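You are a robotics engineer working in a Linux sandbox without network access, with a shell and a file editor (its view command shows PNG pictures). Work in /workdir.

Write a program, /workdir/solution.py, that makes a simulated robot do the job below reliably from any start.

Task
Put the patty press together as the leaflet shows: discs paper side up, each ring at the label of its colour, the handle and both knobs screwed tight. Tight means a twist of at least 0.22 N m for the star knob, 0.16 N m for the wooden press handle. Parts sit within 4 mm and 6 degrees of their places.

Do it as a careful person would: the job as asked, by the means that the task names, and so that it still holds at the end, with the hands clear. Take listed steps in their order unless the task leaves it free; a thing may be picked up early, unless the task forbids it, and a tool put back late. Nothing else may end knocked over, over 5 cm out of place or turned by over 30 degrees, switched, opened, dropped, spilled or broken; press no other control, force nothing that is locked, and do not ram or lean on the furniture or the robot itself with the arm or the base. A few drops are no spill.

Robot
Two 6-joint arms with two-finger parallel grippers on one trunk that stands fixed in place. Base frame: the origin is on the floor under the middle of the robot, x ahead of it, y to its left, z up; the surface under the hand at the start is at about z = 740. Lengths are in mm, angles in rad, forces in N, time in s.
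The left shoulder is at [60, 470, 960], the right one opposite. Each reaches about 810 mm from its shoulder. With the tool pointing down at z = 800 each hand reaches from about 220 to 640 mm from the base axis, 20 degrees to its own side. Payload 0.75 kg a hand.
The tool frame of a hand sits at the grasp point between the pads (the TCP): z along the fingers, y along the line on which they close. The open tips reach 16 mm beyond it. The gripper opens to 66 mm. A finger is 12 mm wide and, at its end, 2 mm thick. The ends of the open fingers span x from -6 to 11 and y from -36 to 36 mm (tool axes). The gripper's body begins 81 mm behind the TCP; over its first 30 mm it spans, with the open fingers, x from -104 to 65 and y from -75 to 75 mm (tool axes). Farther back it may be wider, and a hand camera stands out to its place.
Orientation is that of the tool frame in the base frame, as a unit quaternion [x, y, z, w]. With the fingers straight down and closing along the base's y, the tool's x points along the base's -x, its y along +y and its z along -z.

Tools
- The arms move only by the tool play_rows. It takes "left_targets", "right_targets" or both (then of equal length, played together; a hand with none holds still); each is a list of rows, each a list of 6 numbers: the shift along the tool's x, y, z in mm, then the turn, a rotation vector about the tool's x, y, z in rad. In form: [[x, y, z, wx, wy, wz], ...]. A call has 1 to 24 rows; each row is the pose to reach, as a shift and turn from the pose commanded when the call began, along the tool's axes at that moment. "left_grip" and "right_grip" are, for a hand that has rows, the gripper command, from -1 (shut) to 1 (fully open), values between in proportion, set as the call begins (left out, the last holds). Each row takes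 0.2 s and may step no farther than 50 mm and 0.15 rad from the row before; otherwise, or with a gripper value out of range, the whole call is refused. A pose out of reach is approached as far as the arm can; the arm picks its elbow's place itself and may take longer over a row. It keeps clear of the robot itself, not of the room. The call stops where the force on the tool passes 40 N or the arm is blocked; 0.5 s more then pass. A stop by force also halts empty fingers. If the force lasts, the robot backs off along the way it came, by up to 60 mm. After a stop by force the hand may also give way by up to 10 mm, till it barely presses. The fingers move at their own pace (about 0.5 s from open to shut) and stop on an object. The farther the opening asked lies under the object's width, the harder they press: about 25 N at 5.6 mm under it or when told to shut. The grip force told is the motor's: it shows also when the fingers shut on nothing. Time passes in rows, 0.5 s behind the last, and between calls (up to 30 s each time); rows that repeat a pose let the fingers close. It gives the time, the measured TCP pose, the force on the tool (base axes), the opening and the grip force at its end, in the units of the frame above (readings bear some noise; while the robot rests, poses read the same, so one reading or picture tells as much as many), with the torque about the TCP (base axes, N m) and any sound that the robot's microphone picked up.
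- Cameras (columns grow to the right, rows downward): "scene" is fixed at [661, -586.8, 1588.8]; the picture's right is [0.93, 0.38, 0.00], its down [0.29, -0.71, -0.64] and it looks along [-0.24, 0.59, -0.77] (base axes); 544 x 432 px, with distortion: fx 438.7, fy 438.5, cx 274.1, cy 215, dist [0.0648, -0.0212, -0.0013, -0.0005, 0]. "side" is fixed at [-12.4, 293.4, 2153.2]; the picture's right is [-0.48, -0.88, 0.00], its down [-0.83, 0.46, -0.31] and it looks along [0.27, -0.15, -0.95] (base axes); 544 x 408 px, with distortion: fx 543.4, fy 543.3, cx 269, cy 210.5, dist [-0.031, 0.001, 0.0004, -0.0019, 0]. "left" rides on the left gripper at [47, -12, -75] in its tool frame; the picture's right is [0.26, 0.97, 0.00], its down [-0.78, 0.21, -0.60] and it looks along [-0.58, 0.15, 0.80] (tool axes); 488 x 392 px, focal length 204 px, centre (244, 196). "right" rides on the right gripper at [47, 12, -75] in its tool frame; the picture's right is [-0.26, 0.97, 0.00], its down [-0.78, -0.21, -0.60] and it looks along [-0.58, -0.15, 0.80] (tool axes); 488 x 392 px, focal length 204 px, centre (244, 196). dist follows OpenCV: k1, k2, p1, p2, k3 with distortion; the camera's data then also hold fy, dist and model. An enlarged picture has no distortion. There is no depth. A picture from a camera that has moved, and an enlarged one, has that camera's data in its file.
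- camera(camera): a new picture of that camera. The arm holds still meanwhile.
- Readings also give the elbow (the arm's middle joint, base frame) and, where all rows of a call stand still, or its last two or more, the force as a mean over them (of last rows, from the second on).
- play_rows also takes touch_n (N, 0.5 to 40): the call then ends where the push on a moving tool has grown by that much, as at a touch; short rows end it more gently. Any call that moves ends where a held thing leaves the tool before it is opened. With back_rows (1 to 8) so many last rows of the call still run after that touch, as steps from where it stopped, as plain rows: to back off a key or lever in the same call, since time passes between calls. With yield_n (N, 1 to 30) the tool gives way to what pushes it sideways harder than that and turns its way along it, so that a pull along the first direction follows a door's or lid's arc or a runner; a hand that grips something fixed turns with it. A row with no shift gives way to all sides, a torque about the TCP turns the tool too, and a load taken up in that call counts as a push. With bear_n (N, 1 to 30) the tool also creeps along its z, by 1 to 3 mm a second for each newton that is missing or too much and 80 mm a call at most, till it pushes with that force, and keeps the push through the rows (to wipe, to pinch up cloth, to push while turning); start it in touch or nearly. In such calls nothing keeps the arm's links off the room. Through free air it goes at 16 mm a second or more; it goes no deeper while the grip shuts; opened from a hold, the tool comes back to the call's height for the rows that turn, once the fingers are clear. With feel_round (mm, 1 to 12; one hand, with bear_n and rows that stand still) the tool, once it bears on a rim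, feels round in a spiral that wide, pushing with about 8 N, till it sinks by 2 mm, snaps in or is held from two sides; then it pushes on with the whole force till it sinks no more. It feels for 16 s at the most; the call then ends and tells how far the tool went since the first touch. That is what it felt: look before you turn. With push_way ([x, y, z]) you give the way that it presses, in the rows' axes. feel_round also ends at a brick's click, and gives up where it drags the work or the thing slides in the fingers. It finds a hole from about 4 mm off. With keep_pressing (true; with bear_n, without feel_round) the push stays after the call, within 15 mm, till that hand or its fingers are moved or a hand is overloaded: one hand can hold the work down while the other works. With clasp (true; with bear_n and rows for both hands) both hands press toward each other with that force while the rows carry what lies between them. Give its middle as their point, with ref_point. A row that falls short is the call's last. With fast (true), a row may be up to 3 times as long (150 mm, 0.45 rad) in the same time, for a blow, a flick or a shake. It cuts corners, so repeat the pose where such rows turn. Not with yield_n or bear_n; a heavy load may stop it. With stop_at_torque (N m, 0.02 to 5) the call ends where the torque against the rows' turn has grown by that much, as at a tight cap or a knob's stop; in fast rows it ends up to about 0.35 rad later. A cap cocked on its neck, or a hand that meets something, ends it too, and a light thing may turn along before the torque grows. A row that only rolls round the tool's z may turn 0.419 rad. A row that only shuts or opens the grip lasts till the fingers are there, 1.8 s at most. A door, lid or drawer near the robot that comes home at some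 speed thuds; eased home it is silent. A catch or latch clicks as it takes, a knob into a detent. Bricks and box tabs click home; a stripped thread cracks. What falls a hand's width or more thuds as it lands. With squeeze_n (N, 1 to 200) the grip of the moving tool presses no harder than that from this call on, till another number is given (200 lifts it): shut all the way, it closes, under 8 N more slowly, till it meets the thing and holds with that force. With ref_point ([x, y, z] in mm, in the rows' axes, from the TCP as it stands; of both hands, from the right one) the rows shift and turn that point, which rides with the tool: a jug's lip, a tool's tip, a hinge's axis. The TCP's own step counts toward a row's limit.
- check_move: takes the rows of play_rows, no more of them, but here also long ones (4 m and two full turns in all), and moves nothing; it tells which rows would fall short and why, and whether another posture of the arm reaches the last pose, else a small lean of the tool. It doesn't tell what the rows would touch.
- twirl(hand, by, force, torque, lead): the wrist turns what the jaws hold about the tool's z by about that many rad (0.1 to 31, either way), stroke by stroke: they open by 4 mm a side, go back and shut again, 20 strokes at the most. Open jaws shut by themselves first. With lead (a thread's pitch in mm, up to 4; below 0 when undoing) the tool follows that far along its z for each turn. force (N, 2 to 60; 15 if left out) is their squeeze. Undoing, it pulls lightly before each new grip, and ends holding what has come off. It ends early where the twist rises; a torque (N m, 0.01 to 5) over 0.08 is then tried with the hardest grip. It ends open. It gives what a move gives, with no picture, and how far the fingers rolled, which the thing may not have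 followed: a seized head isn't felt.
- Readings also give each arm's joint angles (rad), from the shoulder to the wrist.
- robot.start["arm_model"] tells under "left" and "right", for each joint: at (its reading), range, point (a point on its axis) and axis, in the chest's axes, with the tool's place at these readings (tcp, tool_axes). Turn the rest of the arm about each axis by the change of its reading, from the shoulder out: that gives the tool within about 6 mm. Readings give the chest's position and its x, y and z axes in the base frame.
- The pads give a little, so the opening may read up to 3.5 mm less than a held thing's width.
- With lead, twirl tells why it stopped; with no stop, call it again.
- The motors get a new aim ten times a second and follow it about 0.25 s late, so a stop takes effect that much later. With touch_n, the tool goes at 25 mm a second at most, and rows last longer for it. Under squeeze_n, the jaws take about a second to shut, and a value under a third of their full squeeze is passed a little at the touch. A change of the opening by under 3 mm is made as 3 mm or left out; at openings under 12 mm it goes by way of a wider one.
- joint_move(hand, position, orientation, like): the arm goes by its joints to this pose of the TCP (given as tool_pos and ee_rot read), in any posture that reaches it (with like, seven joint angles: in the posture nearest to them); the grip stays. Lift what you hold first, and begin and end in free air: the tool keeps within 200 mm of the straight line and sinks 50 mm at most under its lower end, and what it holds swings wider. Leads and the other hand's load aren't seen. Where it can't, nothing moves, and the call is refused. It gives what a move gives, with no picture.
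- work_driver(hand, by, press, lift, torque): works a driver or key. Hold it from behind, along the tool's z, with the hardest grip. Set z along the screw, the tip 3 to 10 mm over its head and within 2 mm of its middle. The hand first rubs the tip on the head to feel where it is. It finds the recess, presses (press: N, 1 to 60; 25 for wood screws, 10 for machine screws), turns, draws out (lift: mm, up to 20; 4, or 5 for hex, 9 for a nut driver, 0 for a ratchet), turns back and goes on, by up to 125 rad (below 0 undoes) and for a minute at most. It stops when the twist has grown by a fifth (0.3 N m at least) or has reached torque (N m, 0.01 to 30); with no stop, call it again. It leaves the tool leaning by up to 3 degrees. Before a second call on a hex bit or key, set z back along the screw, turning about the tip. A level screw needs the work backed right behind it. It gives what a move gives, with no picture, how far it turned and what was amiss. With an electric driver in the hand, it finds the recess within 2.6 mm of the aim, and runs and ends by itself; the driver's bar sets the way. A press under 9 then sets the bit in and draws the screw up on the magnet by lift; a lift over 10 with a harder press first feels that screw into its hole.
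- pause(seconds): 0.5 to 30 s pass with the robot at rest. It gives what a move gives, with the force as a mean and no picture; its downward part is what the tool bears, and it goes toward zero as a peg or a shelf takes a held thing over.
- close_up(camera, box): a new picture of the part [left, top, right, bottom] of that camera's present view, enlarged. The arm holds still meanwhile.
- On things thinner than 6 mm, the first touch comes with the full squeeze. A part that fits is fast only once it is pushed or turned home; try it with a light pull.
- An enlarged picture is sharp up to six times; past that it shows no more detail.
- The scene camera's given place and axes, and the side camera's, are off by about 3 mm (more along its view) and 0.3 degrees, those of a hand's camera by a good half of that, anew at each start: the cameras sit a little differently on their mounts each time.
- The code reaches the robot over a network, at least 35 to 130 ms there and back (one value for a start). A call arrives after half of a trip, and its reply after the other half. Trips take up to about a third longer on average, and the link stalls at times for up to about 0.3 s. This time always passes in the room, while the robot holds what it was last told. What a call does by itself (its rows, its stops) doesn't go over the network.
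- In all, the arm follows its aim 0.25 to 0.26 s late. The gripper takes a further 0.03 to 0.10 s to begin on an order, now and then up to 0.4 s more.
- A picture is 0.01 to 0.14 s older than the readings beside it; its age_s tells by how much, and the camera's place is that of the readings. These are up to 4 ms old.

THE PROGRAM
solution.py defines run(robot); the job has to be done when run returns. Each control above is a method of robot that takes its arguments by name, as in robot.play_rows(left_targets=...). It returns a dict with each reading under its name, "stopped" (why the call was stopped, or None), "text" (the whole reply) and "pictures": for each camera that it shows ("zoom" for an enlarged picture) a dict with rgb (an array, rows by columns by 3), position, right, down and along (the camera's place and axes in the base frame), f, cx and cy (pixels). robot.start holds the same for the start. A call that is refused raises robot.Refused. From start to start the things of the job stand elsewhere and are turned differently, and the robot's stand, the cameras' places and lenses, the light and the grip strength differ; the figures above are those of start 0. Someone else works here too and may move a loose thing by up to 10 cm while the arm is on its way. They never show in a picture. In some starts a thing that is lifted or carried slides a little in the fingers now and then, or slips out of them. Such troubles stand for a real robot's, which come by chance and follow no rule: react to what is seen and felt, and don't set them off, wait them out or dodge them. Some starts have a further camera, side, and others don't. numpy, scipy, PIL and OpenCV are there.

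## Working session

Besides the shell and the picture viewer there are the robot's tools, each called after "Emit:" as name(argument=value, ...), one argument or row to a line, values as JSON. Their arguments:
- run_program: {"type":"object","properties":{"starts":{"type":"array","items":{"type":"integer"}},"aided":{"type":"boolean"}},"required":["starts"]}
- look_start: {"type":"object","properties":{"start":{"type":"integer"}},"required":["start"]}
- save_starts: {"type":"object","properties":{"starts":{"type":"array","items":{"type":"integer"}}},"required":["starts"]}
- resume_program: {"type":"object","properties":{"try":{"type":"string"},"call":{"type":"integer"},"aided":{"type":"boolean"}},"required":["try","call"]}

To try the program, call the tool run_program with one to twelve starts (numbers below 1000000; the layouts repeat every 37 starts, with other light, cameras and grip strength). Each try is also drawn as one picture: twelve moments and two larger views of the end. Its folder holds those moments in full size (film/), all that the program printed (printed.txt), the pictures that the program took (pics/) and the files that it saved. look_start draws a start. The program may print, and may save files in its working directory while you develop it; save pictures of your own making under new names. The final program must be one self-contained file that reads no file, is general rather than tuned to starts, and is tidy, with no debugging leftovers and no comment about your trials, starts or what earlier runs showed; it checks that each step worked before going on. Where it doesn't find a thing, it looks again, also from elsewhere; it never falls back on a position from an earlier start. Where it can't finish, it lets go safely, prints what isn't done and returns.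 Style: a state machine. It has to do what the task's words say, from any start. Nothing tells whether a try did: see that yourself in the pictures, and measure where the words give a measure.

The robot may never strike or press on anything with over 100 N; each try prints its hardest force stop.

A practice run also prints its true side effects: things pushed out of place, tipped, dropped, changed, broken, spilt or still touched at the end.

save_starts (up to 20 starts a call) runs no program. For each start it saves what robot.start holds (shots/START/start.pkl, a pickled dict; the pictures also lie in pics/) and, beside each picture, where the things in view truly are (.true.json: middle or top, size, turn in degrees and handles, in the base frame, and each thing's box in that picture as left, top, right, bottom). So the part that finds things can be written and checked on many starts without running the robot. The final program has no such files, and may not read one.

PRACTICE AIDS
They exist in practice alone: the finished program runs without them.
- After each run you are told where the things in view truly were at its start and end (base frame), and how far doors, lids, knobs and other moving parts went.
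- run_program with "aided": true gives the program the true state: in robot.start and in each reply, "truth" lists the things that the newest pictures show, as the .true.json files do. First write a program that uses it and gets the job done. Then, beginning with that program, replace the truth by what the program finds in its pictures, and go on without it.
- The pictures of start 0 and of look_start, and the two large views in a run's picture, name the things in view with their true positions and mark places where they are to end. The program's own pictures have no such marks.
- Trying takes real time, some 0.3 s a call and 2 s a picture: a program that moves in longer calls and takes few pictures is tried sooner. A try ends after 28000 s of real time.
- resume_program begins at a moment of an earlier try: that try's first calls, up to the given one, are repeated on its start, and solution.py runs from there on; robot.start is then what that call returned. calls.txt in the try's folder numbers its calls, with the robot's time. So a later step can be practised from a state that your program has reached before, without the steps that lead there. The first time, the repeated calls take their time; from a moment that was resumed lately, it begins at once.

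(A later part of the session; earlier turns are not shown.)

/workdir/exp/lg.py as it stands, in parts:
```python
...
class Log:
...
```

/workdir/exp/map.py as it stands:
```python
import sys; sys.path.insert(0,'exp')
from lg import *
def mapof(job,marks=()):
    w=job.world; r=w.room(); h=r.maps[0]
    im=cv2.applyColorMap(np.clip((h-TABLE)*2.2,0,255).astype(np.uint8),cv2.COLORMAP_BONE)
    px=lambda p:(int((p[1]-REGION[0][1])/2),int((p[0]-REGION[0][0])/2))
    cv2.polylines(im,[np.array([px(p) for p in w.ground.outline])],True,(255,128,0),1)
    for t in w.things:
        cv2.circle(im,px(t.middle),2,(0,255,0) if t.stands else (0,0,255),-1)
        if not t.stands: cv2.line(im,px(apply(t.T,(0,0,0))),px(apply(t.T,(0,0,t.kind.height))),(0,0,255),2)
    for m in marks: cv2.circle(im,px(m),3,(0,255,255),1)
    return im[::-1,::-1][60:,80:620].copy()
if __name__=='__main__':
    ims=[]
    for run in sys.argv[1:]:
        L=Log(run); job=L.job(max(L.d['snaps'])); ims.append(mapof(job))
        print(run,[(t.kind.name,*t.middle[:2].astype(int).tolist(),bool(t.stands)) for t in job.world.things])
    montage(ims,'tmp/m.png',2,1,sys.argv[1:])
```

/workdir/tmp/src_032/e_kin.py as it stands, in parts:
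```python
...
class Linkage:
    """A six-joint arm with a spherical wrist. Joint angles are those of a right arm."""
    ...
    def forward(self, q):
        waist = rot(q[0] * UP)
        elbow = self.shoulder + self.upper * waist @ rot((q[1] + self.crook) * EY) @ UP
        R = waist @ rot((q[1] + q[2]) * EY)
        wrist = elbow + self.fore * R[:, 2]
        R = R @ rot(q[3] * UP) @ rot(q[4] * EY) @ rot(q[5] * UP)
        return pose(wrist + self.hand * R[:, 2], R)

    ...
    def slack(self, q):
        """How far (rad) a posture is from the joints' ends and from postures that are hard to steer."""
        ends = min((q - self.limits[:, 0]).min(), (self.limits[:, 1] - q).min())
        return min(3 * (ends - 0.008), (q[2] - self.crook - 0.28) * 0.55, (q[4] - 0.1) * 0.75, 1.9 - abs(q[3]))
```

```bash
cd /workdir && sed -n 1105,1170p runs/032_start30/notes.txt | cut -c1-150; cat > exp/mv.py <<'E'
from lg import *
run,a,b=sys.argv[1],int(sys.argv[2]),int(sys.argv[3])
L=Log(run).d; links={k:Linkage(L['start'],k) for k in('left','right')}
np.set_printoptions(precision=1,suppress=True,linewidth=220)
for m in L['moves']:
    if a<=m['n']<=b:
        l=links[m['side']]; c=m['commands'][-1]
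        print(m['n'],m['by'][:7].ljust(7),m['by2'][:9].ljust(9),'q',np.round(m['q'],3).tolist(),'lag',(c-m['q'])*1000,'T',l.forward(m['q'])[:3,3],'F',m['F'],'w',m['width'],'sl %.2f'%l.slack(m['q']))
E
./py exp/mv.py 032_start30 2505 2527; ./py exp/mv.py 032_start30 2583 2597
```

```text
      at [629.   88.5 842.9] [-137.9    0.5   88.9] 
      circle 3 calls 59 [-138.1    0.2  109.3] Mz -0.12 w 51.1
      lower 4 calls [-0.2  0.2 -0.3 -0.   0.4  0.2] [-136.9    0.2  105.1] 1.0 0.7 0.2 
      circle 3 calls -59 [-137.7    1.   104.6] Mz 0.29 w 32.1
   fit357 track_base base sup 0.98 n 208 [ 0.4  0.2 -0.3  0.  -0.1 -0. ]
      base  
   fit358 locate knob sup 0.63 n 103 [ 0.   0.1 -0.1  0.  -0.  -1.3]
      at [629.   88.5 842.5] [-137.9    0.5   88.5] 
      circle 3 calls 58 [-138.3   -0.8  108.5] Mz -0.17 w 51.1
      lower 4 calls [0.3 0.4 0.3 0.5 0.2 0.2] [-136.5   -0.2  104.2] 0.9 1.6 0.5 
      circle 3 calls -58 [-138.3    0.4  103.2] Mz 0.30 w 32.1
   fit359 track_base base sup 0.97 n 212 [ 0.3 -0.1 -0.2 -0.  -0.   0.1]
      base  
   fit360 locate knob sup 0.63 n 103 [-0.1  0.   0.1 -0.   0.1 -0.5]
      at [629.   88.6 842.3] [-138.     0.5   88.3] 
      circle 3 calls 59 [-138.5   -0.8  107.1] Mz -0.12 w 51.1
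      lower 3 calls [-0.4  0.2  0.3  0.4  0.4  0.3] [-136.9    0.5  104. ] 0.4 0.5 
      circle 3 calls -59 [-137.7    0.7  103.5] Mz 0.40 w 32.1
   fit361 track_base base sup 0.97 n 210 [ 0.4 -0.1 -0.  -0.  -0.   0.1]
      base  
   fit362 locate knob sup 0.62 n 102 [ 0.   0.2  0.  -0.  -0.  -0.7]
      at [629.   88.7 842.1] [-138.     0.6   88.1] 
      circle 3 calls 59 [-136.9   -0.6  108.8] Mz -0.15 w 51.1
      lower 4 calls [ 0.1  0.3  1.3 -0.2  0.3  0.4] [-136.6   -0.   102.8] 0.3 0.2 0.4 
      circle 3 calls -59 [-131.9    2.5  103.2] Mz 0.56 w 35.7
   fit363 track_base base sup 0.98 n 196 [ 0.2 -0.1 -0.2 -0.   0.   0.1]
      base  
   fit364 locate knob sup 0.66 n 104 [-0.2 -0.1  0.3  0.1 -0.1 33.7]
      at [628.8  88.6 842.1] [-137.9    0.6   88.1] 
      circle 3 calls 93 [-140.    -3.4  106.4] Mz -0.23 w 50.7
   TROUBLE the hand is held up
[2527] recover knob on the  t=2762 cpu=199 real=3745
   fit365 track_base base sup 0.98 n 21 [-3.8  2.  -0.6  0.   0.1  1.2]
[2540] choose knob on the  t=2773 cpu=199 real=3752
[2540] inspect knob on the  t=2773 cpu=199 real=3752
   fit366 track_base base sup 1.00 n 174 [ 0.2  1.3  0.4 -0.   0.  -0.1]
      base  
   fit367 find_on_press knob sup 0.66 n 119 [ 0.7 -0.7 -0.9 -0.1  0.4 -0.5]
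   fit368 find_on_press knob sup 0.30 n 53 [ 0.7 -1.3  4.2  0.5  0.3 -0.8]
   fit369 find_on_press knob sup 0.67 n 121 [ 0.7 -0.8 -0.9 -0.2  0.4 -0.5]
   fit370 find_on_press knob sup 0.68 n 122 [ 5.9 -4.7 -6.1 -1.9 -1.9 -0.6]
   fit371 find_on_press knob sup 0.37 n 68 [ 1.2 -1.8 -0.7 -7.  -5.7 16.4]
   fit372 find_on_press knob sup 0.59 n 108 [  0.4  -3.1  -0.7 -12.    1.1  -0.8]
   fit373 find_on_press knob sup 0.40 n 75 [-0.5  0.3 -2.1  1.9  2.8  3.1]
   fit374 find_on_press knob sup 0.55 n 102 [ 0.6 -1.1 -3.2  0.1  8.7 -0.9]
   fit375 find_on_press knob sup 0.44 n 81 [-1.3  2.   1.5  3.  -0.2 -1.3]
   fit376 find_on_press knob sup 0.46 n 84 [ 1.4  0.2 -1.3  4.6 -2.5  0.5]
[2544] choose knob on the  t=2778 cpu=201 real=3757
[2544] screw knob on the  t=2778 cpu=201 real=3757
   strokes right 0.0 first 0 span 0 cost inf
   strokes left 48 first 14 span 90 cost 12.4
   fit377 track_base base sup 0.00 n 0 [0. 0. 0. 0. 0. 0.]
      base  
   fit378 locate knob sup 0.62 n 106 [-0.7  0.3 -0.4 -0.1  0.4 -0.1]
      at [628.3  89.3 842.2] [-137.    -0.    88.2] 
      come_down_to 5 calls [ 2.4 -3.7 15.5 -0.4 -0.2  0.2]
      lower 0 calls [ 2.4 -3.7  9.5 -0.4 -0.2  0.2] [-140.3   -3.    94.7] 4.1 
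   STOP 2558 stopped in row 4 (left hand): the torque grew by the amount asked; the commanded pose is now the measured one
   fit379 track_base base sup 0.67 n 8 [ 0.3  0.4  0.1  0.  -0.   0.1]
      base  
   fit380 locate knob sup 0.42 n 69 [-3.1  1.2 -0.1 -0.3 -0.  46.8]
   fit381 locate knob sup 0.56 n 91 [-6.4  0.9  0.  -0.4 -0.2  2.2]
      at [621.9  90.6 842.1] [-137.2   -6.4   88.1] 
   TROUBLE the knob isn't on its thread
[2563] recover knob on the  t=2798 cpu=202 real=3795
   fit382 track_base base sup 0.62 n 23 [16.8 -7.9  4.4 -0.1 -0.6 -6.2]
2505 anchor  circle    q [-0.387, 1.025, 0.771, -0.906, 0.942, 1.229] lag [ -1.7 -41.6   1.4  -1.   -5.6  -1.6] T [634.2  98.4 874.4] F [22.2 -8.3 -4.2] w 51.1 sl 0.16
2506 follow  circle    q [-0.656, 0.838, 1.122, 0.611, 0.489, -0.949] lag [ -1.4  -7.4 -14.5  10.3  -0.1 -12.2] T [627.2 101.2 864.8] F [-11.4  10.8   2.5] w 51.1 sl 0.29
2507 anchor  follow    q [-0.656, 0.837, 1.121, 0.613, 0.492, -0.948] lag [ -0.3 -24.3  -6.5   0.6  -6.5  -1. ] T [627.6 101.8 865.5] F [-1.9  2.7 -0.7] w 51.1 sl 0.29
2508 anchor  steer     q [-0.656, 0.837, 1.12, 0.62, 0.492, -0.956] lag [  1.6  -8.7  -1.   -3.6 -10.    4.4] T [628.  102.  865.8] F [-0.4  0.2  4. ] w 51.1 sl 0.29
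2509 anchor  steer     q [-0.656, 0.84, 1.122, 0.628, 0.485, -0.967] lag [  2.3  -7.   -1.2  -4.1 -10.3   6.2] T [628.3 101.6 864.4] F [ 1.8 -3.   4.1] w 51.1 sl 0.29
2510 anchor  steer     q [-0.656, 0.844, 1.123, 0.634, 0.482, -0.972] lag [ 2.4 -7.5 -0.9 -3.7 -9.8  4.7] T [628.3 101.7 861.7] F [ 2.1 -1.5  4.6] w 51.1 sl 0.29
2511 anchor  steer     q [-0.656, 0.848, 1.124, 0.637, 0.478, -0.976] lag [ 2.3 -8.7 -0.9 -2.8 -7.7  4.9] T [628.3 101.6 859.6] F [ 0.7 -1.7  4.9] w 51.1 sl 0.28
2512 grip    take_hold q [-0.653, 0.848, 1.126, 0.639, 0.473, -0.977] lag [-0.7 -8.9 -2.9 -4.7 -2.6  6. ] T [629.3 102.9 859.2] F [ 0.1 -2.   7.5] w 32.1 sl 0.28
2513 anchor  take_hold q [-0.654, 0.848, 1.126, 0.641, 0.476, -0.979] lag [  0.9 -24.6  -7.7   0.7  -6.4   2.1] T [629.1 103.  859.3] F [-6.4  5.6 -1.2] w 32.1 sl 0.28
2514 anchor  circle    q [-0.651, 0.847, 1.126, 0.627, 0.473, -0.963] lag [  0.5 -39.4  -2.6  11.6  -7.3 -11.4] T [629.2 103.  859.5] F [ 11.4 -11.1  -6. ] w 32.1 sl 0.28
2515 follow  circle    q [-0.399, 1.016, 0.799, -0.918, 0.895, 1.225] lag [ 12.8  -6.8 -15.8   4.6  25.5  23.2] T [634.4  93.2 872.9] F [-9.4 -1.2 -0.1] w 35.7 sl 0.18
2516 anchor  follow    q [-0.399, 1.018, 0.794, -0.913, 0.899, 1.218] lag [  0.3 -27.   -2.4 -11.4  -5.7   7. ] T [634.4  93.1 872.8] F [-4.9  1.8 -2.5] w 35.7 sl 0.17
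2517 grip    screw     q [-0.4, 1.018, 0.796, -0.92, 0.895, 1.225] lag [  1.1 -27.3  -4.4  -4.4  -1.6  -0. ] T [634.4  92.2 872.9] F [12.2 -4.5 -1.7] w 50.7 sl 0.18
2520 anchor  circle    q [-0.4, 1.017, 0.797, -0.915, 0.892, 1.216] lag [ -0.9 -41.9  -0.2  -5.3  -2.3   6.3] T [635.   92.9 872.7] F [22.5 -7.8 -5.5] w 50.7 sl 0.18
2521 follow  circle    q [-0.771, 1.226, 0.356, 0.721, 1.258, -1.333] lag [  -2.2   65.7 -166.6   -7.5   63.8   50.8] T [622.3  98.2 858.3] F [-12.4  13.5   1.5] w 50.7 sl -0.07
2522 anchor  follow    q [-0.771, 1.23, 0.349, 0.723, 1.262, -1.33] lag [  0.2 -28.4  -0.8   5.   -6.1  -2.9] T [622.4  98.5 858.2] F [-2.   3.5 -1.5] w 50.7 sl -0.07
2523 anchor  steer     q [-0.771, 1.235, 0.338, 0.721, 1.268, -1.328] lag [ -1.7 -17.9   4.5   3.9  -9.   -2.5] T [622.3  98.7 858.2] F [-12.2  12.1   1.9] w 50.7 sl -0.08
2524 anchor  steer     q [-0.772, 1.241, 0.332, 0.721, 1.267, -1.333] lag [  -2.7   55.7 -139.8   -9.3   47.1   43.3] T [622.5  98.  856.8] F [ 0.7 -1.   1.8] w 50.7 sl -0.08
2525 anchor  steer     q [-0.772, 1.243, 0.428, 0.723, 1.248, -1.346] lag [  -3.1  108.9 -292.   -23.1  115.2   99.4] T [613.5 105.7 823. ] F [ 17.2 -16.6  -3.7] w 50.5 sl -0.09
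2526 anchor  step_thro q [-0.773, 1.236, 0.428, 0.726, 1.248, -1.344] lag [  0.4 -17.6  -7.5   3.9  -1.9  -2. ] T [614.2 105.1 827.5] F [-5.6  5.8  0.5] w 50.7 sl -0.07
2527 anchor  recover   q [-0.773, 1.243, 0.391, 0.723, 1.265, -1.328] lag [ -0.1 -31.5  29.5   9.8 -18.8 -16.1] T [615.8 104.  834.6] F [ 3.3 -4.   0.7] w 50.7 sl -0.09
2583 grip    screw     q [-0.312, 0.714, 1.143, -0.855, 0.883, 1.206] lag [  0.2 -21.6  -9.6  -3.9   0.2  -4.9] T [616.5 168.1 930.1] F [-1.6 -0.8 -1.6] w 50.7 sl 0.37
2584 anchor  travel    q [-0.312, 0.714, 1.14, -0.853, 0.888, 1.199] lag [  0.2 -36.5 -11.9  -3.2  -1.2  -0.6] T [616.2 167.9 930.9] F [-2.1  0.7 -5.4] w 50.7 sl 0.37
2585 follow  travel    q [-0.811, 0.934, 0.795, 0.759, 1.129, -1.428] lag [ -1.4 -11.9   3.8   9.5  -6.7  -3.8] T [588.4  93.9 900. ] F [-0.7  1.9  2.9] w 50.7 sl 0.18
2587 anchor  follow    q [-0.811, 0.935, 0.794, 0.756, 1.133, -1.424] lag [ -0.4 -24.5  -5.9   9.7  -5.9  -4.1] T [588.   94.4 899.6] F [-9.3  9.5 -1.8] w 50.7 sl 0.17
2590 anchor  glide     q [-0.811, 0.937, 0.791, 0.757, 1.133, -1.424] lag [  1.3 -11.4  -8.2   6.   -2.3  -1.5] T [588.5  94.2 899.6] F [-15.2  16.5  -0.8] w 50.7 sl 0.17
2591 anchor  glide     q [-0.795, 1.035, 0.62, 0.744, 1.208, -1.393] lag [  2.   -5.1 -23.9   0.5   6.2   2.8] T [602.7  96.9 893.7] F [-16.5  17.9   0. ] w 50.7 sl 0.08
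2592 anchor  glide     q [-0.78, 1.183, 0.346, 0.723, 1.318, -1.325] lag [   2.5   61.1 -158.8  -10.2   59.9   49.8] T [616.4  99.7 888.2] F [-2.1  1.5  1.9] w 50.7 sl -0.07
2593 anchor  glide     q [-0.779, 1.232, 0.288, 0.721, 1.321, -1.321] lag [   1.6   34.5 -100.9    1.1   33.4   24.4] T [618.8  97.9 876.2] F [-8.1  8.4  1.3] w 50.7 sl -0.10
2594 anchor  glide     q [-0.779, 1.236, 0.286, 0.723, 1.323, -1.318] lag [  1.6  -0.9 -88.4  -0.8  31.4  21.4] T [618.6  98.5 874. ] F [-0.8  0.5 -4.9] w 50.7 sl -0.10
2595 anchor  glide     q [-0.779, 1.239, 0.26, 0.723, 1.326, -1.328] lag [  1.4 -30.2  37.   12.  -22.6 -21.8] T [620.5  97.  881.5] F [-1.1  0.9  3.1] w 50.7 sl -0.12
2596 anchor  step_thro q [-0.778, 1.24, 0.254, 0.724, 1.328, -1.323] lag [ -0.2 -25.7  -1.7   5.7  -3.8  -5. ] T [620.9  97.1 882.8] F [-3.4  5.7 -0.9] w 50.7 sl -0.12
2597 anchor  recover   q [-0.778, 1.242, 0.243, 0.724, 1.333, -1.318] lag [ -0.  -26.8   4.4   7.   -7.7  -4.9] T [621.1  97.1 885.2] F [-3.7  3.2  0.1] w 50.7 sl -0.13
```

```bash
cd /workdir && B=8 A=6 N=70 ./brief 032_start20 032_start21 032_start24 032_start26
```

```text
== runs/032_start20
      lower 4 calls [ 0.7 -0.2 -0.3 -0.  -0.   0.3] [-458.5 -171.3   -7.8] 0.4 0.6 0.5 0.8 
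   fit58 see_held disc sup 0.96 n 136 [ 0.   0.1 -0.1 -0.1  0.1 -0. ]
      held [ 0.5  0.1 17.5] w 49.5 
[246] carry disc at the  t=280 cpu=45 real=352
[249] set_down disc at the  t=290 cpu=45 real=362
   fit59 see_held disc sup 0.99 n 140 [-0.   0.1  0.   0.   0.   0. ]
      held [ 0.5  0.1 17.5] w 49.5 
   fit60 track_base base sup 0.98 n 236 [ 1.1 -0.3  0.5 -0.2 -0.1 -0.1]
   TROUBLE the spot for the disc isn't free
[251] recover disc at the  t=290 cpu=48 real=369
[252] carry disc at the  t=294 cpu=48 real=373
[255] set_down disc at the  t=304 cpu=48 real=383
   fit61 see_held disc sup 0.99 n 139 [-0.   0.1 -0.  -0.  -0.  -0. ]
      held [ 0.5  0.1 17.5] w 49.5 
   fit62 track_base base sup 0.00 n 0 [0. 0. 0. 0. 0. 0.]
--
      at [497.3  52.5 842.8] [-137.2   -0.1   88.8] 
      circle 3 calls 5 [-137.    -2.4  108.5] Mz -0.12 w 51.3
      lower 3 calls [-0.1  0.4  0.7 -0.1 -0.   0.1] [-136.6    0.1  104.1] 0.3 0.4 
      circle 3 calls -65 [-124.4   -3.8  105.1] Mz 0.44 w 30.3
   fit293 track_base base sup 0.96 n 193 [-4.8  1.8 -2.2  0.   1.2  1.3]
      base  
   fit294 locate knob sup 0.27 n 37 [-0.4  0.3  3.9 -0.3 -0.3 24. ]
   fit295 locate knob sup 0.45 n 55 [ 6.4 -5.   7.6 -0.1 -0.4 14.3]
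   TROUBLE the knob isn't seen where it should be
[1912] recover knob on the  t=2196 cpu=162 real=3062
   fit296 track_base base sup 0.98 n 232 [-1.4  3.4  0.1 -0.   0.   0.6]
[1923] choose knob on the  t=2205 cpu=163 real=3067
[1923] inspect knob on the  t=2205 cpu=163 real=3067
   fit297 track_base base sup 1.00 n 255 [-1.1 -0.1  0.7 -0.1  0.2  0.3]
      base  
[2250] finish knob on the  t=2644 cpu=177 real=4013
== runs/032_start21
   fit41 track_base base sup 0.93 n 90 [ 6.2 -0.1  0.7 -0.2 -0.6 -0.1]
      base  | held 
[137] insert disc at the  t=166 cpu=37 real=243
      come_down_to 6 calls [ 0.9  0.7  1.5  0.4 -0.1 -0.3]
   fit42 see_held disc sup 0.96 n 123 [-0.  -0.1 -0.1  0.2 -0.1 -0.1]
      held [ 5.9 -0.1 18. ] w 49.2 
   fit43 track_base base sup 0.70 n 114 [ 2.6  1.1  1.1 -0.2 -0.2 -0. ]
   fit44 track_base base sup 0.65 n 86 [ 1.7  0.6  0.3 -0.3  0.5 -0.6]
   TROUBLE the base isn't where it was
[145] recover disc at the  t=171 cpu=39 real=250
[148] carry disc at the  t=175 cpu=39 real=259
[151] set_down disc at the  t=180 cpu=39 real=264
   fit45 see_held disc sup 0.96 n 122 [ 0.1 -0.2 -0.1  0.1  0.1 -0.1]
      held [ 6.  -0.2 17.9] w 49.2 
   fit46 track_base base sup 0.90 n 86 [ 1.9  2.8 -1.1 -0.   0.3 -0.4]
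--
   plan follower left 42 2.0 1.3 [734.1 243.6 758. ] [406. -44. 740.]
[1086] approach follower at  t=1142 cpu=131 real=1176
   fit178 track_base base sup 0.00 n 0 [0. 0. 0. 0. 0. 0.]
[1094] grasp follower at  t=1159 cpu=133 real=1188
      come_down_to 7 calls [ 0.2  1.2  0.6  0.2 -0.   0.2]
   fit179 locate follower sup 0.94 n 195 [ 0.7 -0.7 -2.   0.2  0.3 -0.3]
      at [736.3 243.3 740. ] [-321.3  181.7  -14. ] 
      lower 10 calls [-1.3  1.1 -8.7  0.2  0.3  0.4] [-320.1  182.9   20.7] 1.3 1.5 2.6 0.7 1.6 2.1 1.7 
   TROUBLE the fingers don't get down beside the follower
[1112] recover follower at  t=1175 cpu=133 real=1197
   fit180 track_base base sup 0.00 n 0 [0. 0. 0. 0. 0. 0.]
   fit181 confirmed follower sup 0.95 n 205 [ 0.3  0.6 -0.8  0.2  0.1 -0. ]
[1125] choose follower at  t=1184 cpu=136 real=1209
   plan follower left 48 2.0 1.7 [735.3 244.7 758. ] [406. -44. 740.]
[1125] approach follower at  t=1184 cpu=137 real=1210
   fit182 track_base base sup 0.00 n 0 [0. 0. 0. 0. 0. 0.]
[1129] grasp follower at  t=1193 cpu=139 real=1216
      come_down_to 6 calls [-2.1 -0.2 -4.   0.2  0.7 -0.2]
   fit183 locate follower sup 0.93 n 191 [ 0.4  0.1 -1.2  0.   0.1 -0. ]
      at [735.8 243.  740. ] [-321.1  181.2  -14. ] 
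      lower 8 calls [ -0.6   1.2 -12.4   0.7   0.4  -0.1] [-319.8  181.7   24.4] 0.9 1.6 0.7 1.0 1.6 1.4 
   TROUBLE the fingers don't get down beside the follower
[1144] recover follower at  t=1207 cpu=139 real=1225
   fit184 track_base base sup 0.00 n 0 [0. 0. 0. 0. 0. 0.]
   fit185 confirmed follower sup 0.94 n 204 [ 0.2 -0.1 -0.4  0.1  0.   0. ]
[1158] choose follower at  t=1217 cpu=142 real=1237
   plan follower left -40 3.0 1.2 [735.2 243.1 758. ] [406.  -4. 740.]
[1158] approach follower at  t=1217 cpu=143 real=1238
[3031] finish knob on the  t=3270 cpu=234 real=4929
== runs/032_start24
[330] choose disc at the  t=350 cpu=51 real=417
   plan disc right 16 1.0 0.5 [298.2  98.2 744.5] None
[330] approach disc at the  t=350 cpu=52 real=418
   fit63 track_base base sup 0.79 n 66 [-1.3 -1.9  0.3 -0.4  0.1 -0.1]
[338] grasp disc at the  t=369 cpu=54 real=430
      come_down_to 4 calls [-0.6 -0.6 -0.2 -0.3  0.1  0.1]
   fit64 locate disc sup 0.01 n 1 [ 3.2 -1.8  0.6  0.  -0.1 -0.8]
   fit65 locate disc sup 0.11 n 20 [13.6 26.   2.7  0.5 -0.2  2.8]
   TROUBLE the disc isn't seen where it should be
[344] recover disc at the  t=374 cpu=54 real=435
   fit66 track_base base sup 0.82 n 75 [-1.3 -2.  -0.  -0.4  0.1  0. ]
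   fit67 confirmed disc sup 0.98 n 182 [ 0.5  0.4 -1.8 -0.2  0.2 -0. ]
[355] choose disc at the  t=382 cpu=57 real=446
   plan disc right 36 1.6 1.2 [346.2 160.5 744.5] None
[355] approach disc at the  t=382 cpu=58 real=448
[2075] finish knob on the  t=2377 cpu=165 real=3522
== runs/032_start26
[156] choose disc at the  t=185 cpu=30 real=244
   plan disc left 23 0.7 0.4 [372.5 180.4 744.5] None
[156] approach disc at the  t=185 cpu=31 real=246
   fit45 track_base base sup 0.88 n 355 [-0.   1.4  1.1  0.2 -0.2  0. ]
[160] grasp disc at the  t=194 cpu=34 real=258
      come_down_to 6 calls [-0.7  0.2 -1.4  0.   0.2 -0.1]
   fit46 locate disc sup 0.01 n 1 [ 4.1  1.3  0.1 -0.  -0.1  1.1]
   fit47 locate disc sup 0.11 n 21 [ -5.3 -27.2   0.8  -0.1   0.   -2.5]
   TROUBLE the disc isn't seen where it should be
[168] recover disc at the  t=201 cpu=34 real=264
   fit48 track_base base sup 0.87 n 377 [ 0.1  0.6  0.7  0.1 -0.1  0. ]
   fit49 confirmed bar sup 0.98 n 99 [ 3.3 -3.1  0.1 -0.6 -0.   0.4]
   fit50 confirmed spring sup 0.16 n 30 [  -1.7   -1.7   -2.1 -105.   112.    -0.3]
   fit51 confirmed spring sup 0.17 n 38 [ -1.    2.8  -2.2 -11.1   6.4   3.6]
   fit52 confirmed spring sup 0.17 n 44 [-0.1 -0.7  1.3  0.1  0.4  6.5]
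--
      held [12.3 -0.4 27.2] w 7.0 
   fit175 track_base base sup 0.83 n 183 [ 0.2  0.2  0.8 -0.  -0.1 -0.2]
      base  | held 
      lower 11 calls [-0.5  0.3 -0.3  0.4  0.4 -0.2] [ 0.2 -0.8 95.3] 1.1 0.7 0.9 1.8 0.5 1.5 1.3 1.3 0.7 0.7 0.6 
      lower 5 calls [ -0.5   0.9 -42.2   1.    0.6  -0.7] [ 0.9  0.6 88.2]  
   fit176 see_held bar sup 0.96 n 120 [ 0.3  0.1 -0.1 -0.1  0.6  0.4]
   slid? sup 0.92 n 122 [ 1.9  2.  -0.8 -0.5  1.2  0.1]
      held [12.6 -0.3 27. ] w 7.0 
   TROUBLE the bar doesn't go in
[1020] recover bar t=1119 cpu=107 real=1279
[1023] carry bar t=1122 cpu=107 real=1282
[1025] set_down bar t=1126 cpu=107 real=1286
   fit177 see_held bar sup 0.97 n 121 [-0.  -0.  -0.  -0.1  0.  -0. ]
   slid? sup 0.98 n 123 [ 0.   0.  -0.1 -0.1  0.  -0. ]
      held [12.7 -0.3 26.9] w 7.0 
[2180] finish knob on the  t=2627 cpu=173 real=3778
```

```bash
cd /workdir && ./py exp/mv.py 032_start21 1098 1113; ./py exp/mv.py 032_start21 1134 1145; grep -n "TROUBLE" runs/032_start*/notes.txt | cut -c1-140; ./py exp/map.py 032_start21; ./py exp/lg.py 032_start21 179 183 43 44
```

```text
1098 anchor  glide     q [-0.358, 1.037, 0.824, 0.12, 0.606, -0.187] lag [  1.8 -10.3   0.7  10.1  -7.3  -7.9] T [721.6 237.1 820.6] F [ 3.3 -2.   4.8] w 41.9 sl 0.19
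1099 anchor  glide     q [-0.358, 1.058, 0.827, 0.122, 0.585, -0.187] lag [  1.6 -11.5  -1.1  12.1  -8.6 -12.4] T [720.9 237.3 806.6] F [-7.   2.6  3.1] w 41.9 sl 0.19
1100 anchor  glide     q [-0.358, 1.08, 0.828, 0.127, 0.563, -0.192] lag [  1.9 -11.   -1.4  11.1  -6.8 -11.9] T [720.8 237.1 794.2] F [-5.   1.9  3. ] w 41.9 sl 0.19
1102 anchor  steer     q [-0.358, 1.086, 0.829, 0.129, 0.555, -0.194] lag [  2.8  -8.4  -2.5  10.9 -10.6 -11.1] T [720.8 237.2 790.6] F [-4.9  1.8  3.4] w 41.9 sl 0.19
1103 anchor  steer     q [-0.356, 1.095, 0.828, 0.129, 0.548, -0.194] lag [  1.9  -9.2  -1.5  12.7 -15.8 -12.5] T [720.9 238.3 785.3] F [-7.5  2.3  4.4] w 41.9 sl 0.19
1104 anchor  steer     q [-0.356, 1.097, 0.824, 0.141, 0.539, -0.209] lag [  1.4 -11.3  -8.7   0.7  -6.8   2.6] T [723.2 238.9 786.5] F [-3.3  1.2  2.3] w 41.9 sl 0.19
1105 anchor  steer     q [-0.356, 1.103, 0.822, 0.147, 0.527, -0.211] lag [ 1.9 -7.8 -8.5 -4.  -7.9  2. ] T [724.6 238.3 785. ] F [-8.5  3.   4.5] w 41.9 sl 0.19
1106 anchor  lower     q [-0.356, 1.105, 0.822, 0.15, 0.527, -0.213] lag [ -0.4 -27.4  -7.7  -2.4  -4.2   2. ] T [724.5 239.  783.9] F [ 3.2 -1.2 -2. ] w 41.9 sl 0.19
1107 anchor  steer     q [-0.356, 1.105, 0.82, 0.147, 0.529, -0.213] lag [ -2.  -11.5 -11.3  -2.2  -2.5   4.6] T [724.5 238.6 784.1] F [-7.4  3.6  3.1] w 41.9 sl 0.19
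1108 anchor  steer     q [-0.357, 1.114, 0.799, 0.134, 0.562, -0.197] lag [ -3.7  -9.4 -10.    1.9  -3.6  -3.5] T [722.8 237.7 782.2] F [-19.1   7.3   4. ] w 41.9 sl 0.18
1109 anchor  steer     q [-0.36, 1.125, 0.789, 0.133, 0.562, -0.197] lag [ -1.9 -12.7  -2.2   2.8 -14.5  -3.6] T [722.7 236.  778.6] F [-17.    6.5   4.4] w 41.9 sl 0.17
1110 anchor  steer     q [-0.36, 1.127, 0.791, 0.131, 0.553, -0.192] lag [ 2.6 -8.7 -6.   5.  -6.  -7.9] T [722.9 235.5 776.8] F [-3.5  1.8  3.9] w 41.9 sl 0.17
1111 anchor  steer     q [-0.358, 1.131, 0.792, 0.131, 0.546, -0.192] lag [ 2.3 -5.9 -8.5  5.   1.1 -6.9] T [723.4 236.3 774.7] F [-0.1 -0.9  3.9] w 41.9 sl 0.17
1112 anchor  recover   q [-0.358, 1.133, 0.791, 0.131, 0.548, -0.19] lag [ -0.2 -27.2  -6.2   0.7  -5.8  -1.8] T [723.4 236.5 774.2] F [-1.7  0.5 -0.2] w 41.9 sl 0.17
1113 grip    let_go    q [-0.358, 1.133, 0.789, 0.131, 0.548, -0.19] lag [ -0.1 -27.4  -4.7   0.8  -6.1  -1.8] T [723.6 236.4 774.6] F [-1.4 -0.1 -0.3] w 54.8 sl 0.17
1134 anchor  glide     q [-0.292, 1.051, 0.932, -0.504, 0.431, 0.623] lag [ -1.8  -6.  -11.6  -8.1   0.7   5.1] T [720.9 229.7 797.7] F [-5.6  1.9  3.9] w 41.9 sl 0.25
1136 anchor  steer     q [-0.291, 1.056, 0.932, -0.515, 0.438, 0.634] lag [ -1.9  -5.3 -13.2  -4.1   4.2  -2.8] T [718.7 228.8 793.3] F [-6.4  1.5  4.1] w 41.9 sl 0.25
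1137 anchor  steer     q [-0.292, 1.07, 0.925, -0.522, 0.438, 0.641] lag [  2.7 -10.9  -7.9  -5.2  -9.5   0.7] T [718.2 228.2 786.9] F [-15.6   3.3   4.2] w 41.9 sl 0.25
1138 anchor  steer     q [-0.291, 1.076, 0.924, -0.529, 0.424, 0.648] lag [ 3.2 -8.2 -8.9 -6.3 -3.4  5.6] T [719.9 229.  785. ] F [-7.9  0.9  5.1] w 41.9 sl 0.24
1139 anchor  steer     q [-0.291, 1.08, 0.925, -0.543, 0.415, 0.663] lag [  3.7  -4.9 -12.7   0.2   4.9  -3.1] T [720.2 228.7 783. ] F [-1.6  0.   4.6] w 41.9 sl 0.24
1140 anchor  lower     q [-0.291, 1.082, 0.923, -0.536, 0.421, 0.656] lag [ -0.5 -27.4  -5.6  -9.1  -9.6   7. ] T [719.7 229.2 781.8] F [-6.8  2.2 -1.2] w 41.9 sl 0.24
1141 anchor  steer     q [-0.291, 1.081, 0.924, -0.548, 0.414, 0.674] lag [ -0.2 -10.3 -11.5   0.3  -6.4  -8.2] T [720.7 228.5 783.4] F [-7.4  1.6  4.1] w 41.9 sl 0.24
1142 anchor  steer     q [-0.291, 1.087, 0.923, -0.555, 0.408, 0.679] lag [ -0.3  -8.5 -13.5  -0.8  -2.7  -6. ] T [720.8 228.6 780.3] F [-9.6  3.   5.4] w 41.9 sl 0.23
1143 anchor  steer     q [-0.291, 1.091, 0.92, -0.567, 0.414, 0.681] lag [  2.2  -5.9 -12.8   3.8   2.6  -4.8] T [719.8 227.5 778.4] F [-7.9  1.2  4. ] w 41.9 sl 0.24
1144 anchor  recover   q [-0.291, 1.092, 0.92, -0.559, 0.417, 0.675] lag [  0.1 -26.9  -7.  -10.   -6.3   6. ] T [719.4 227.9 777.3] F [-4.   0.3 -0.7] w 41.9 sl 0.24
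1145 grip    let_go    q [-0.291, 1.092, 0.919, -0.565, 0.417, 0.681] lag [  0.3 -26.6  -6.7  -3.9  -6.2   0.1] T [719.4 227.2 777.9] F [-1.4 -0.3 -0.7] w 54.8 sl 0.24
runs/032_start20/notes.txt:113:   TROUBLE the spot for the disc isn't free
runs/032_start20/notes.txt:896:   TROUBLE the knob isn't seen where it should be
runs/032_start21/notes.txt:64:   TROUBLE the base isn't where it was
runs/032_start21/notes.txt:484:   TROUBLE the fingers don't get down beside the follower
runs/032_start21/notes.txt:497:   TROUBLE the fingers don't get down beside the follower
runs/032_start22/notes.txt:320:   TROUBLE stopped in row 4 (right hand): the held thing left the tool; the commanded pose is now the measure
runs/032_start24/notes.txt:140:   TROUBLE the disc isn't seen where it should be
runs/032_start26/notes.txt:75:   TROUBLE the disc isn't seen where it should be
runs/032_start26/notes.txt:478:   TROUBLE the bar doesn't go in
runs/032_start28/notes.txt:465:   TROUBLE the hand is held up
runs/032_start29/notes.txt:537:   TROUBLE the bar has slid too far in the fingers
runs/032_start29/notes.txt:540:   TROUBLE there is no clear way for the right hand
runs/032_start29/notes.txt:543:   TROUBLE there is no clear way for the right hand
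runs/032_start29/notes.txt:546:   TROUBLE there is no clear way for the right hand
runs/032_start29/notes.txt:549:   TROUBLE there is no clear way for the right hand
runs/032_start29/notes.txt:552:   TROUBLE there is no clear way for the right hand
runs/032_start29/notes.txt:555:   TROUBLE there is no clear way for the right hand
runs/032_start29/notes.txt:558:   TROUBLE there is no clear way for the right hand
runs/032_start29/notes.txt:561:   TROUBLE there is no clear way for the right hand
runs/032_start29/notes.txt:564:   TROUBLE there is no clear way for the right hand
runs/032_start29/notes.txt:567:   TROUBLE there is no clear way for the right hand
runs/032_start30/notes.txt:406:   TROUBLE the fingers don't get down beside the follower
runs/032_start30/notes.txt:1135:   TROUBLE the hand is held up
runs/032_start30/notes.txt:1168:   TROUBLE the knob isn't on its thread
runs/032_start30/notes.txt:1196:   TROUBLE the hand is held up
runs/032_start30/notes.txt:1221:   TROUBLE the hand is held up
runs/032_start30/notes.txt:1249:   TROUBLE stopped in row 18 (left hand): the held thing left the tool; the commanded pose is now the measur
runs/032_start30/notes.txt:1275:   TROUBLE the hand is held up
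032_start21 []
```

View /workdir/tmp/m.png

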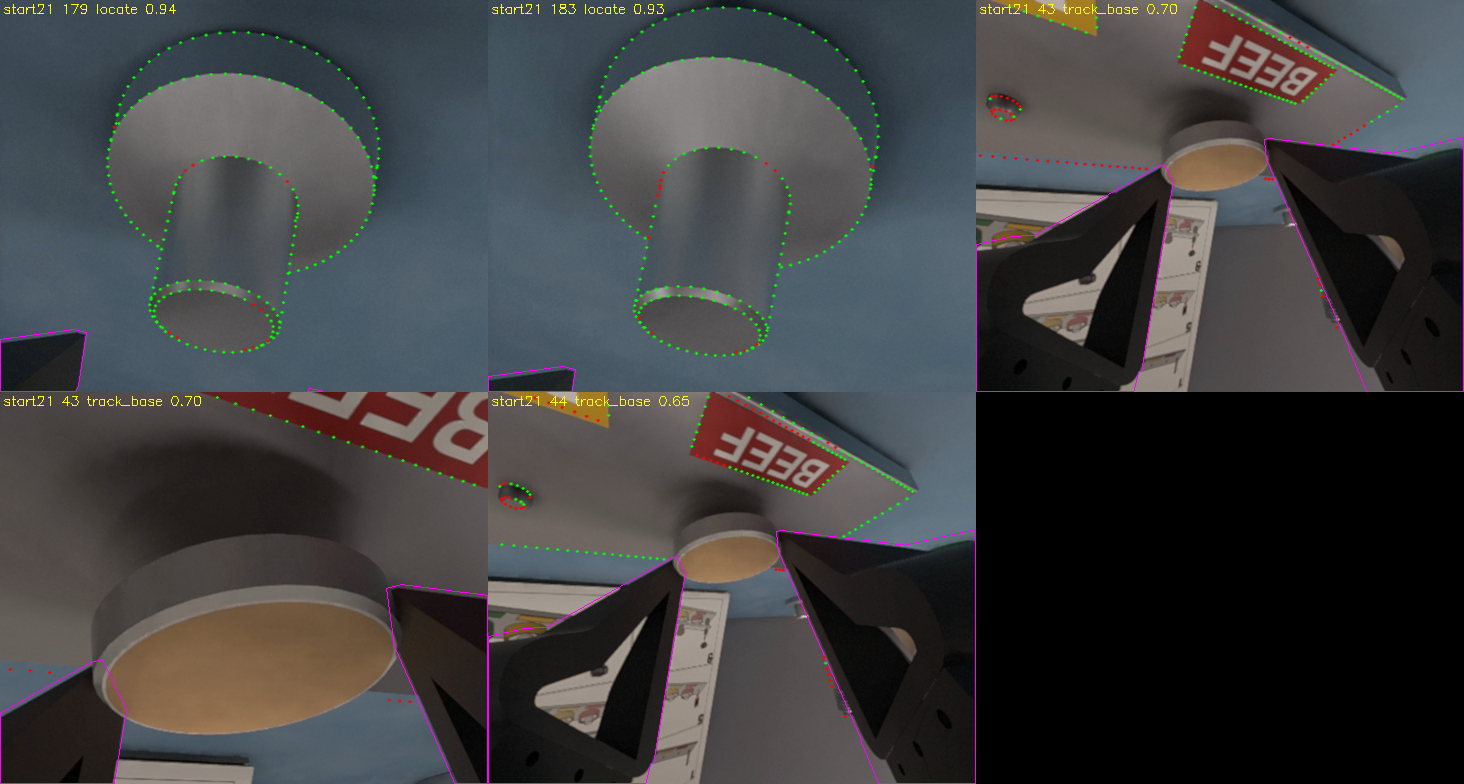

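```bash
cd /workdir && sed -n 440,500p runs/032_start28/notes.txt | cut -c1-160; echo ------; sed -n 495,545p runs/032_start29/notes.txt | cut -c1-160; echo; sed -n 50,80p runs/032_start21/notes.txt | cut -c1-160
```

```text
      at [ 567.7 -158.9  754.1] [136.6   0.1   0.1] 
[1005] choose sleeve on th t=1157 cpu=104 real=1207
   plan bar right 36 1.0 1.6 [431.   13.1 752. ] None
[1005] approach bar t=1157 cpu=104 real=1207
   fit162 track_base base sup 0.93 n 211 [-1.1 -0.5 -0.7 -0.1  0.1  0. ]
[1010] grasp bar t=1165 cpu=107 real=1214
      come_down_to 7 calls [-0.3  1.  -0.6  0.2 -0.   0.2]
   fit163 locate bar sup 0.95 n 219 [ 0.4 -0.2  0.3 -0.1 -0.2  0.1]
      at [430.8  12.9 740. ] [ -32.3 -140.3  -14. ] 
      lower 5 calls [ 0.1  0.   0.7 -0.6 -0.   0.2] [ -32.3 -140.5    5.4] 1.1 0.7 0.4 0.7 0.1 
   fit164 see_held bar sup 0.98 n 197 [-0.1  0.1  0.7 -0.1 -0.3  0. ]
      held [13.2 -0.  27.8] w 6.8 
[1029] carry bar t=1183 cpu=107 real=1229
   fit165 see_held bar sup 0.98 n 196 [ 0.1  0.1 -0.3 -0.1  0.4  0.2]
      held [13.3  0.  27.5] w 6.8 
   fit166 track_base base sup 1.00 n 75 [-0.1  0.4  0.1  0.  -0.   0. ]
      base  | held 
[1033] insert bar t=1187 cpu=107 real=1234
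      come_down_to 4 calls [ 0.2  1.2  4.1  0.4 -0.6  0.4]
   fit167 see_held bar sup 0.98 n 196 [ 0.   0.  -0.  -0.   0.1  0. ]
      held [13.4  0.  27.5] w 6.8 
   fit168 track_base base sup 0.83 n 114 [ 0.8  0.4  0.8  0.1 -0.1  0. ]
      base  | held 
      lower 4 calls [ 0.4 -0.8  1.7  0.  -0.1 -0.2] [-0.8 -0.5 93.3] 1.5 0.6 0.9 0.9 
      lower 5 calls [ -1.6  -1.4 -41.6  -0.3   0.8   0.4] [-1.4  1.6 87.6]  
   TROUBLE the hand is held up
[1053] recover bar t=1204 cpu=108 real=1268
[1057] carry bar t=1208 cpu=108 real=1278
[1059] set_down bar t=1212 cpu=108 real=1282
   fit169 see_held bar sup 1.00 n 202 [-0.9  0.2  0.5 -1.1 -3.6 -0.8]
      held [12.4  0.2 28. ] w 6.8 
   fit170 track_base base sup 0.93 n 14 [-0.2 -0.7 -0.4 -0.1  0.  -0. ]
      come_down_to 6 calls [-0.4  1.4  3.6  0.1 -0.1  0.4]
   fit171 see_held bar sup 0.97 n 199 [-0.4 -0.1  1.   0.3 -1.2 -0.4]
      held [12.  0. 29.] w 6.8 
      lower 5 calls [-0.3 -0.7 -0.5 -0.2  0.1 -0.2] [ -33.  -140.1  -14.5] 2.2 1.7 1.5 0.7 
[1084] choose bar t=1235 cpu=110 real=1304
   plan bar right 42 1.4 1.2 [431.3  13.8 752. ] None
[1084] approach bar t=1235 cpu=110 real=1304
   fit172 track_base base sup 0.93 n 255 [-0.7 -0.4 -0.8 -0.1  0.   0. ]
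[1088] grasp bar t=1239 cpu=112 real=1310
      come_down_to 5 calls [-1.8  0.  -1.1 -0.   0.1  0.2]
   fit173 locate bar sup 0.96 n 269 [ 0.9 -0.1 -0.1 -0.2 -0.2  0.2]
      at [430.3  13.8 740. ] [ -33.3 -140.6  -14. ] 
      lower 5 calls [-0.1 -0.5 -0.6 -0.2  0.2  0.3] [ -33.8 -140.5    6.9] 0.7 0.9 1.6 0.2 0.5 
   fit174 see_held bar sup 0.98 n 212 [-0.6  0.1  0.6  0.1 -0.2  0.2]
      held [16.5 -0.  27. ] w 6.8 
[1105] carry bar t=1256 cpu=113 real=1324
   fit175 see_held bar sup 0.98 n 212 [ 0.1  0.  -0.4  0.1  0.1  0.1]
      held [16.6 -0.  26.6] w 6.8 
   fit176 track_base base sup 0.98 n 57 [ 0.3  0.4  0.4  0.1 -0.1  0. ]
      base  | held 
[1109] insert bar t=1260 cpu=113 real=1329
      come_down_to 3 calls [-0.   1.9  4.2  0.6 -0.5  0.3]
   fit177 see_held bar sup 0.98 n 207 [-0.1 -0.2 -0.7  0.7 -1.  -0.5]
      held [16.6 -0.3 25.9] w 6.8 
   fit178 track_base base sup 1.00 n 116 [ 0.3  0.3  0.3  0.1 -0.1 -0.1]
      base  | held 
      lower 7 calls [-0.1 -0.3 -0.4 -0.1  0.1 -0.1] [-0.3  0.1 95.4] 2.2 1.3 0.4 0.4 0.3 
      lower 10 calls [-1.4 -0.5 -1.3 -0.6  0.3  0.3] [-0.6  1.4 47.3]  
[1141] verify bar t=1288 cpu=113 real=1375
------
      at [ 534.2 -216.4  754.4] [137.8  -0.3   0.4] 
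[1109] choose sleeve on th t=1269 cpu=184 real=1371
   plan bar right 16 0.3 0.4 [368.3 -38.6 752. ] None
[1109] approach bar t=1269 cpu=185 real=1371
   fit196 track_base base sup 0.79 n 143 [-0.9  0.1  0.5  0.1  0.1 -0.1]
[1113] grasp bar t=1276 cpu=187 real=1377
      come_down_to 5 calls [-0.7 -0.1 -1.1  0.1  0.1 -0. ]
   fit197 locate bar sup 0.92 n 163 [-0.5  0.3  0.   0.  -0.   0.2]
      at [367.8 -38.8 740. ] [ -65.  -134.7  -14. ] 
      lower 5 calls [-0.4  0.5  0.6 -0.1  0.2 -0.1] [ -64.4 -134.4    4.3] 1.4 0.9 1.5 1.0 0.6 
   fit198 see_held bar sup 0.94 n 112 [-0.5 -0.   0.9  0.2 -0.9 -0. ]
   slid? sup 0.92 n 114 [-2.1  3.   0.7 -0.6 -1.7 -0.4]
      held [ 7.1 -0.  29.6] w 7.0 
[1130] carry bar t=1291 cpu=187 real=1390
   fit199 see_held bar sup 0.97 n 114 [-0.  -0.  -0.2  0.1  0.1  0.1]
   slid? sup 0.97 n 114 [ 0.  -0.  -0.3  0.   0.2  0.1]
      held [ 7.1 -0.1 29.4] w 7.0 
   fit200 track_base base sup 0.99 n 176 [-0.1  0.5 -0.8  0.   0.  -0.1]
      base  | held 
[1134] insert bar t=1295 cpu=188 real=1396
      come_down_to 4 calls [ 0.9  1.   3.8  0.3 -0.4  0. ]
   fit201 see_held bar sup 0.97 n 114 [ 0.1  0.  -0.  -0.1  0.3  0.1]
   slid? sup 0.98 n 116 [ 0.2 -0.  -0.1 -0.2  0.5  0.1]
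      held [ 7.2 -0.  29.4] w 7.0 
   fit202 track_base base sup 0.99 n 252 [-0.1  0.3 -0.3  0.1  0.  -0.1]
      base  | held 
      lower 5 calls [ 0.3 -0.  -0.5  0.2 -0.5  0.1] [-0.1 -0.2 95.5] 1.0 1.0 1.2 0.1 0.3 
      lower 5 calls [ -1.9  -1.6 -42.1  -0.5   0.5   0.1] [-1.3  2.1 88.1]  
   fit203 see_held bar sup 0.92 n 110 [ 0.3 -0.1 -0.6  0.3 -0.  -0.2]
   slid? sup 0.91 n 111 [-0.1  2.1 -3.2 -1.4 -1.2 -0.8]
      held [ 7.1  2.  26.2] w 7.0 
      come_down_to 4 calls [-1.3 -0.7 -6.  -0.5  0.5 -0.1]
   fit204 see_held bar sup 0.92 n 104 [ 0.8 -0.   0.3  0.2  0.3  0.2]
   slid? sup 0.95 n 115 [-0.1 -0.2  0.8  0.2  0.4  0.2]
      held [ 7.   1.9 27. ] w 7.0 
   fit205 track_base base sup 1.00 n 225 [ 0.  -0.  -0.1 -0.1 -0.  -0.1]
      base  | held 
      lower 12 calls [-0.2 -0.4 -2.1  0.2  0.4 -0.3] [-0.4  0.3 97.1] 1.2 0.7 0.4 0.3 0.7 1.0 0.3 0.7 0.4 0.4 0.3 0.4 
      lower 4 calls [ -5.1  -2.1 -50.6  -0.8   1.4   0. ] [-1.2  5.4 96.6]  
   fit206 see_held bar sup 0.92 n 98 [-0.3  0.   0.7  0.3 -4.   1.7]
   slid? sup 0.85 n 107 [ -8.6   2.5  -6.4   0.3 -34.5  -1.1]
      held [-1.6  4.3 20.6] w 7.0 
   TROUBLE the bar has slid too far in the fingers
[1182] recover bar t=1332 cpu=191 real=1472
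[1185] carry bar t=1335 cpu=191 real=1475
   TROUBLE there is no clear way for the right hand
[1185] recover bar t=1335 cpu=191 real=1475
[1186] carry bar t=1336 cpu=191 real=1476
   TROUBLE there is no clear way for the right hand
[1186] recover bar t=1336 cpu=191 real=1476
[1187] carry bar t=1337 cpu=191 real=1477

      lower 4 calls [-0.2  0.7  0.3  0.1 -0.3  0. ] [-139.5 -120.8   -6.7] 2.5 1.1 2.2 0.7 
   fit39 see_held disc sup 0.94 n 120 [-0.8 -0.2 -0.3  0.1  0.3 -0.1]
      held [ 6.  -0.2 17.9] w 49.2 
[133] carry disc at the  t=162 cpu=36 real=238
   fit40 see_held disc sup 0.98 n 125 [-0.1 -0.   0.2 -0.3 -0.1  0.2]
      held [ 5.9 -0.  18.2] w 49.2 
   fit41 track_base base sup 0.93 n 90 [ 6.2 -0.1  0.7 -0.2 -0.6 -0.1]
      base  | held 
[137] insert disc at the  t=166 cpu=37 real=243
      come_down_to 6 calls [ 0.9  0.7  1.5  0.4 -0.1 -0.3]
   fit42 see_held disc sup 0.96 n 123 [-0.  -0.1 -0.1  0.2 -0.1 -0.1]
      held [ 5.9 -0.1 18. ] w 49.2 
   fit43 track_base base sup 0.70 n 114 [ 2.6  1.1  1.1 -0.2 -0.2 -0. ]
   fit44 track_base base sup 0.65 n 86 [ 1.7  0.6  0.3 -0.3  0.5 -0.6]
   TROUBLE the base isn't where it was
[145] recover disc at the  t=171 cpu=39 real=250
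[148] carry disc at the  t=175 cpu=39 real=259
[151] set_down disc at the  t=180 cpu=39 real=264
   fit45 see_held disc sup 0.96 n 122 [ 0.1 -0.2 -0.1  0.1  0.1 -0.1]
      held [ 6.  -0.2 17.9] w 49.2 
   fit46 track_base base sup 0.90 n 86 [ 1.9  2.8 -1.1 -0.   0.3 -0.4]
      come_down_to 6 calls [ 0.5  0.4  0.4  0.1 -0.2 -0. ]
   fit47 see_held disc sup 0.94 n 120 [ 0.  -0.1 -0.1 -0.1  0.   0. ]
      held [ 6.1 -0.1 17.9] w 49.2 
      lower 12 calls [-0.6 -2.  -3.5 -0.5 -0.4  0.8] [-136.2 -127.1  -11.5] 0.9 2.2 1.8 1.4 1.1 1.2 1.6 2.6 2.1 
[183] choose disc at the  t=206 cpu=41 real=290
[183] inspect disc at the  t=206 cpu=41 real=290
   fit48 track_base base sup 0.98 n 235 [ 0.5 -2.3  0.3 -0.4  0.2  0.4]
      base  
   fit49 find_on_press disc sup 0.11 n 20 [ 0.7  0.3  4.5  0.  -0.3  0.7]
   fit50 find_on_press disc sup 0.12 n 22 [0.1 0.1 0.7 0.1 0.1 0.1]
```

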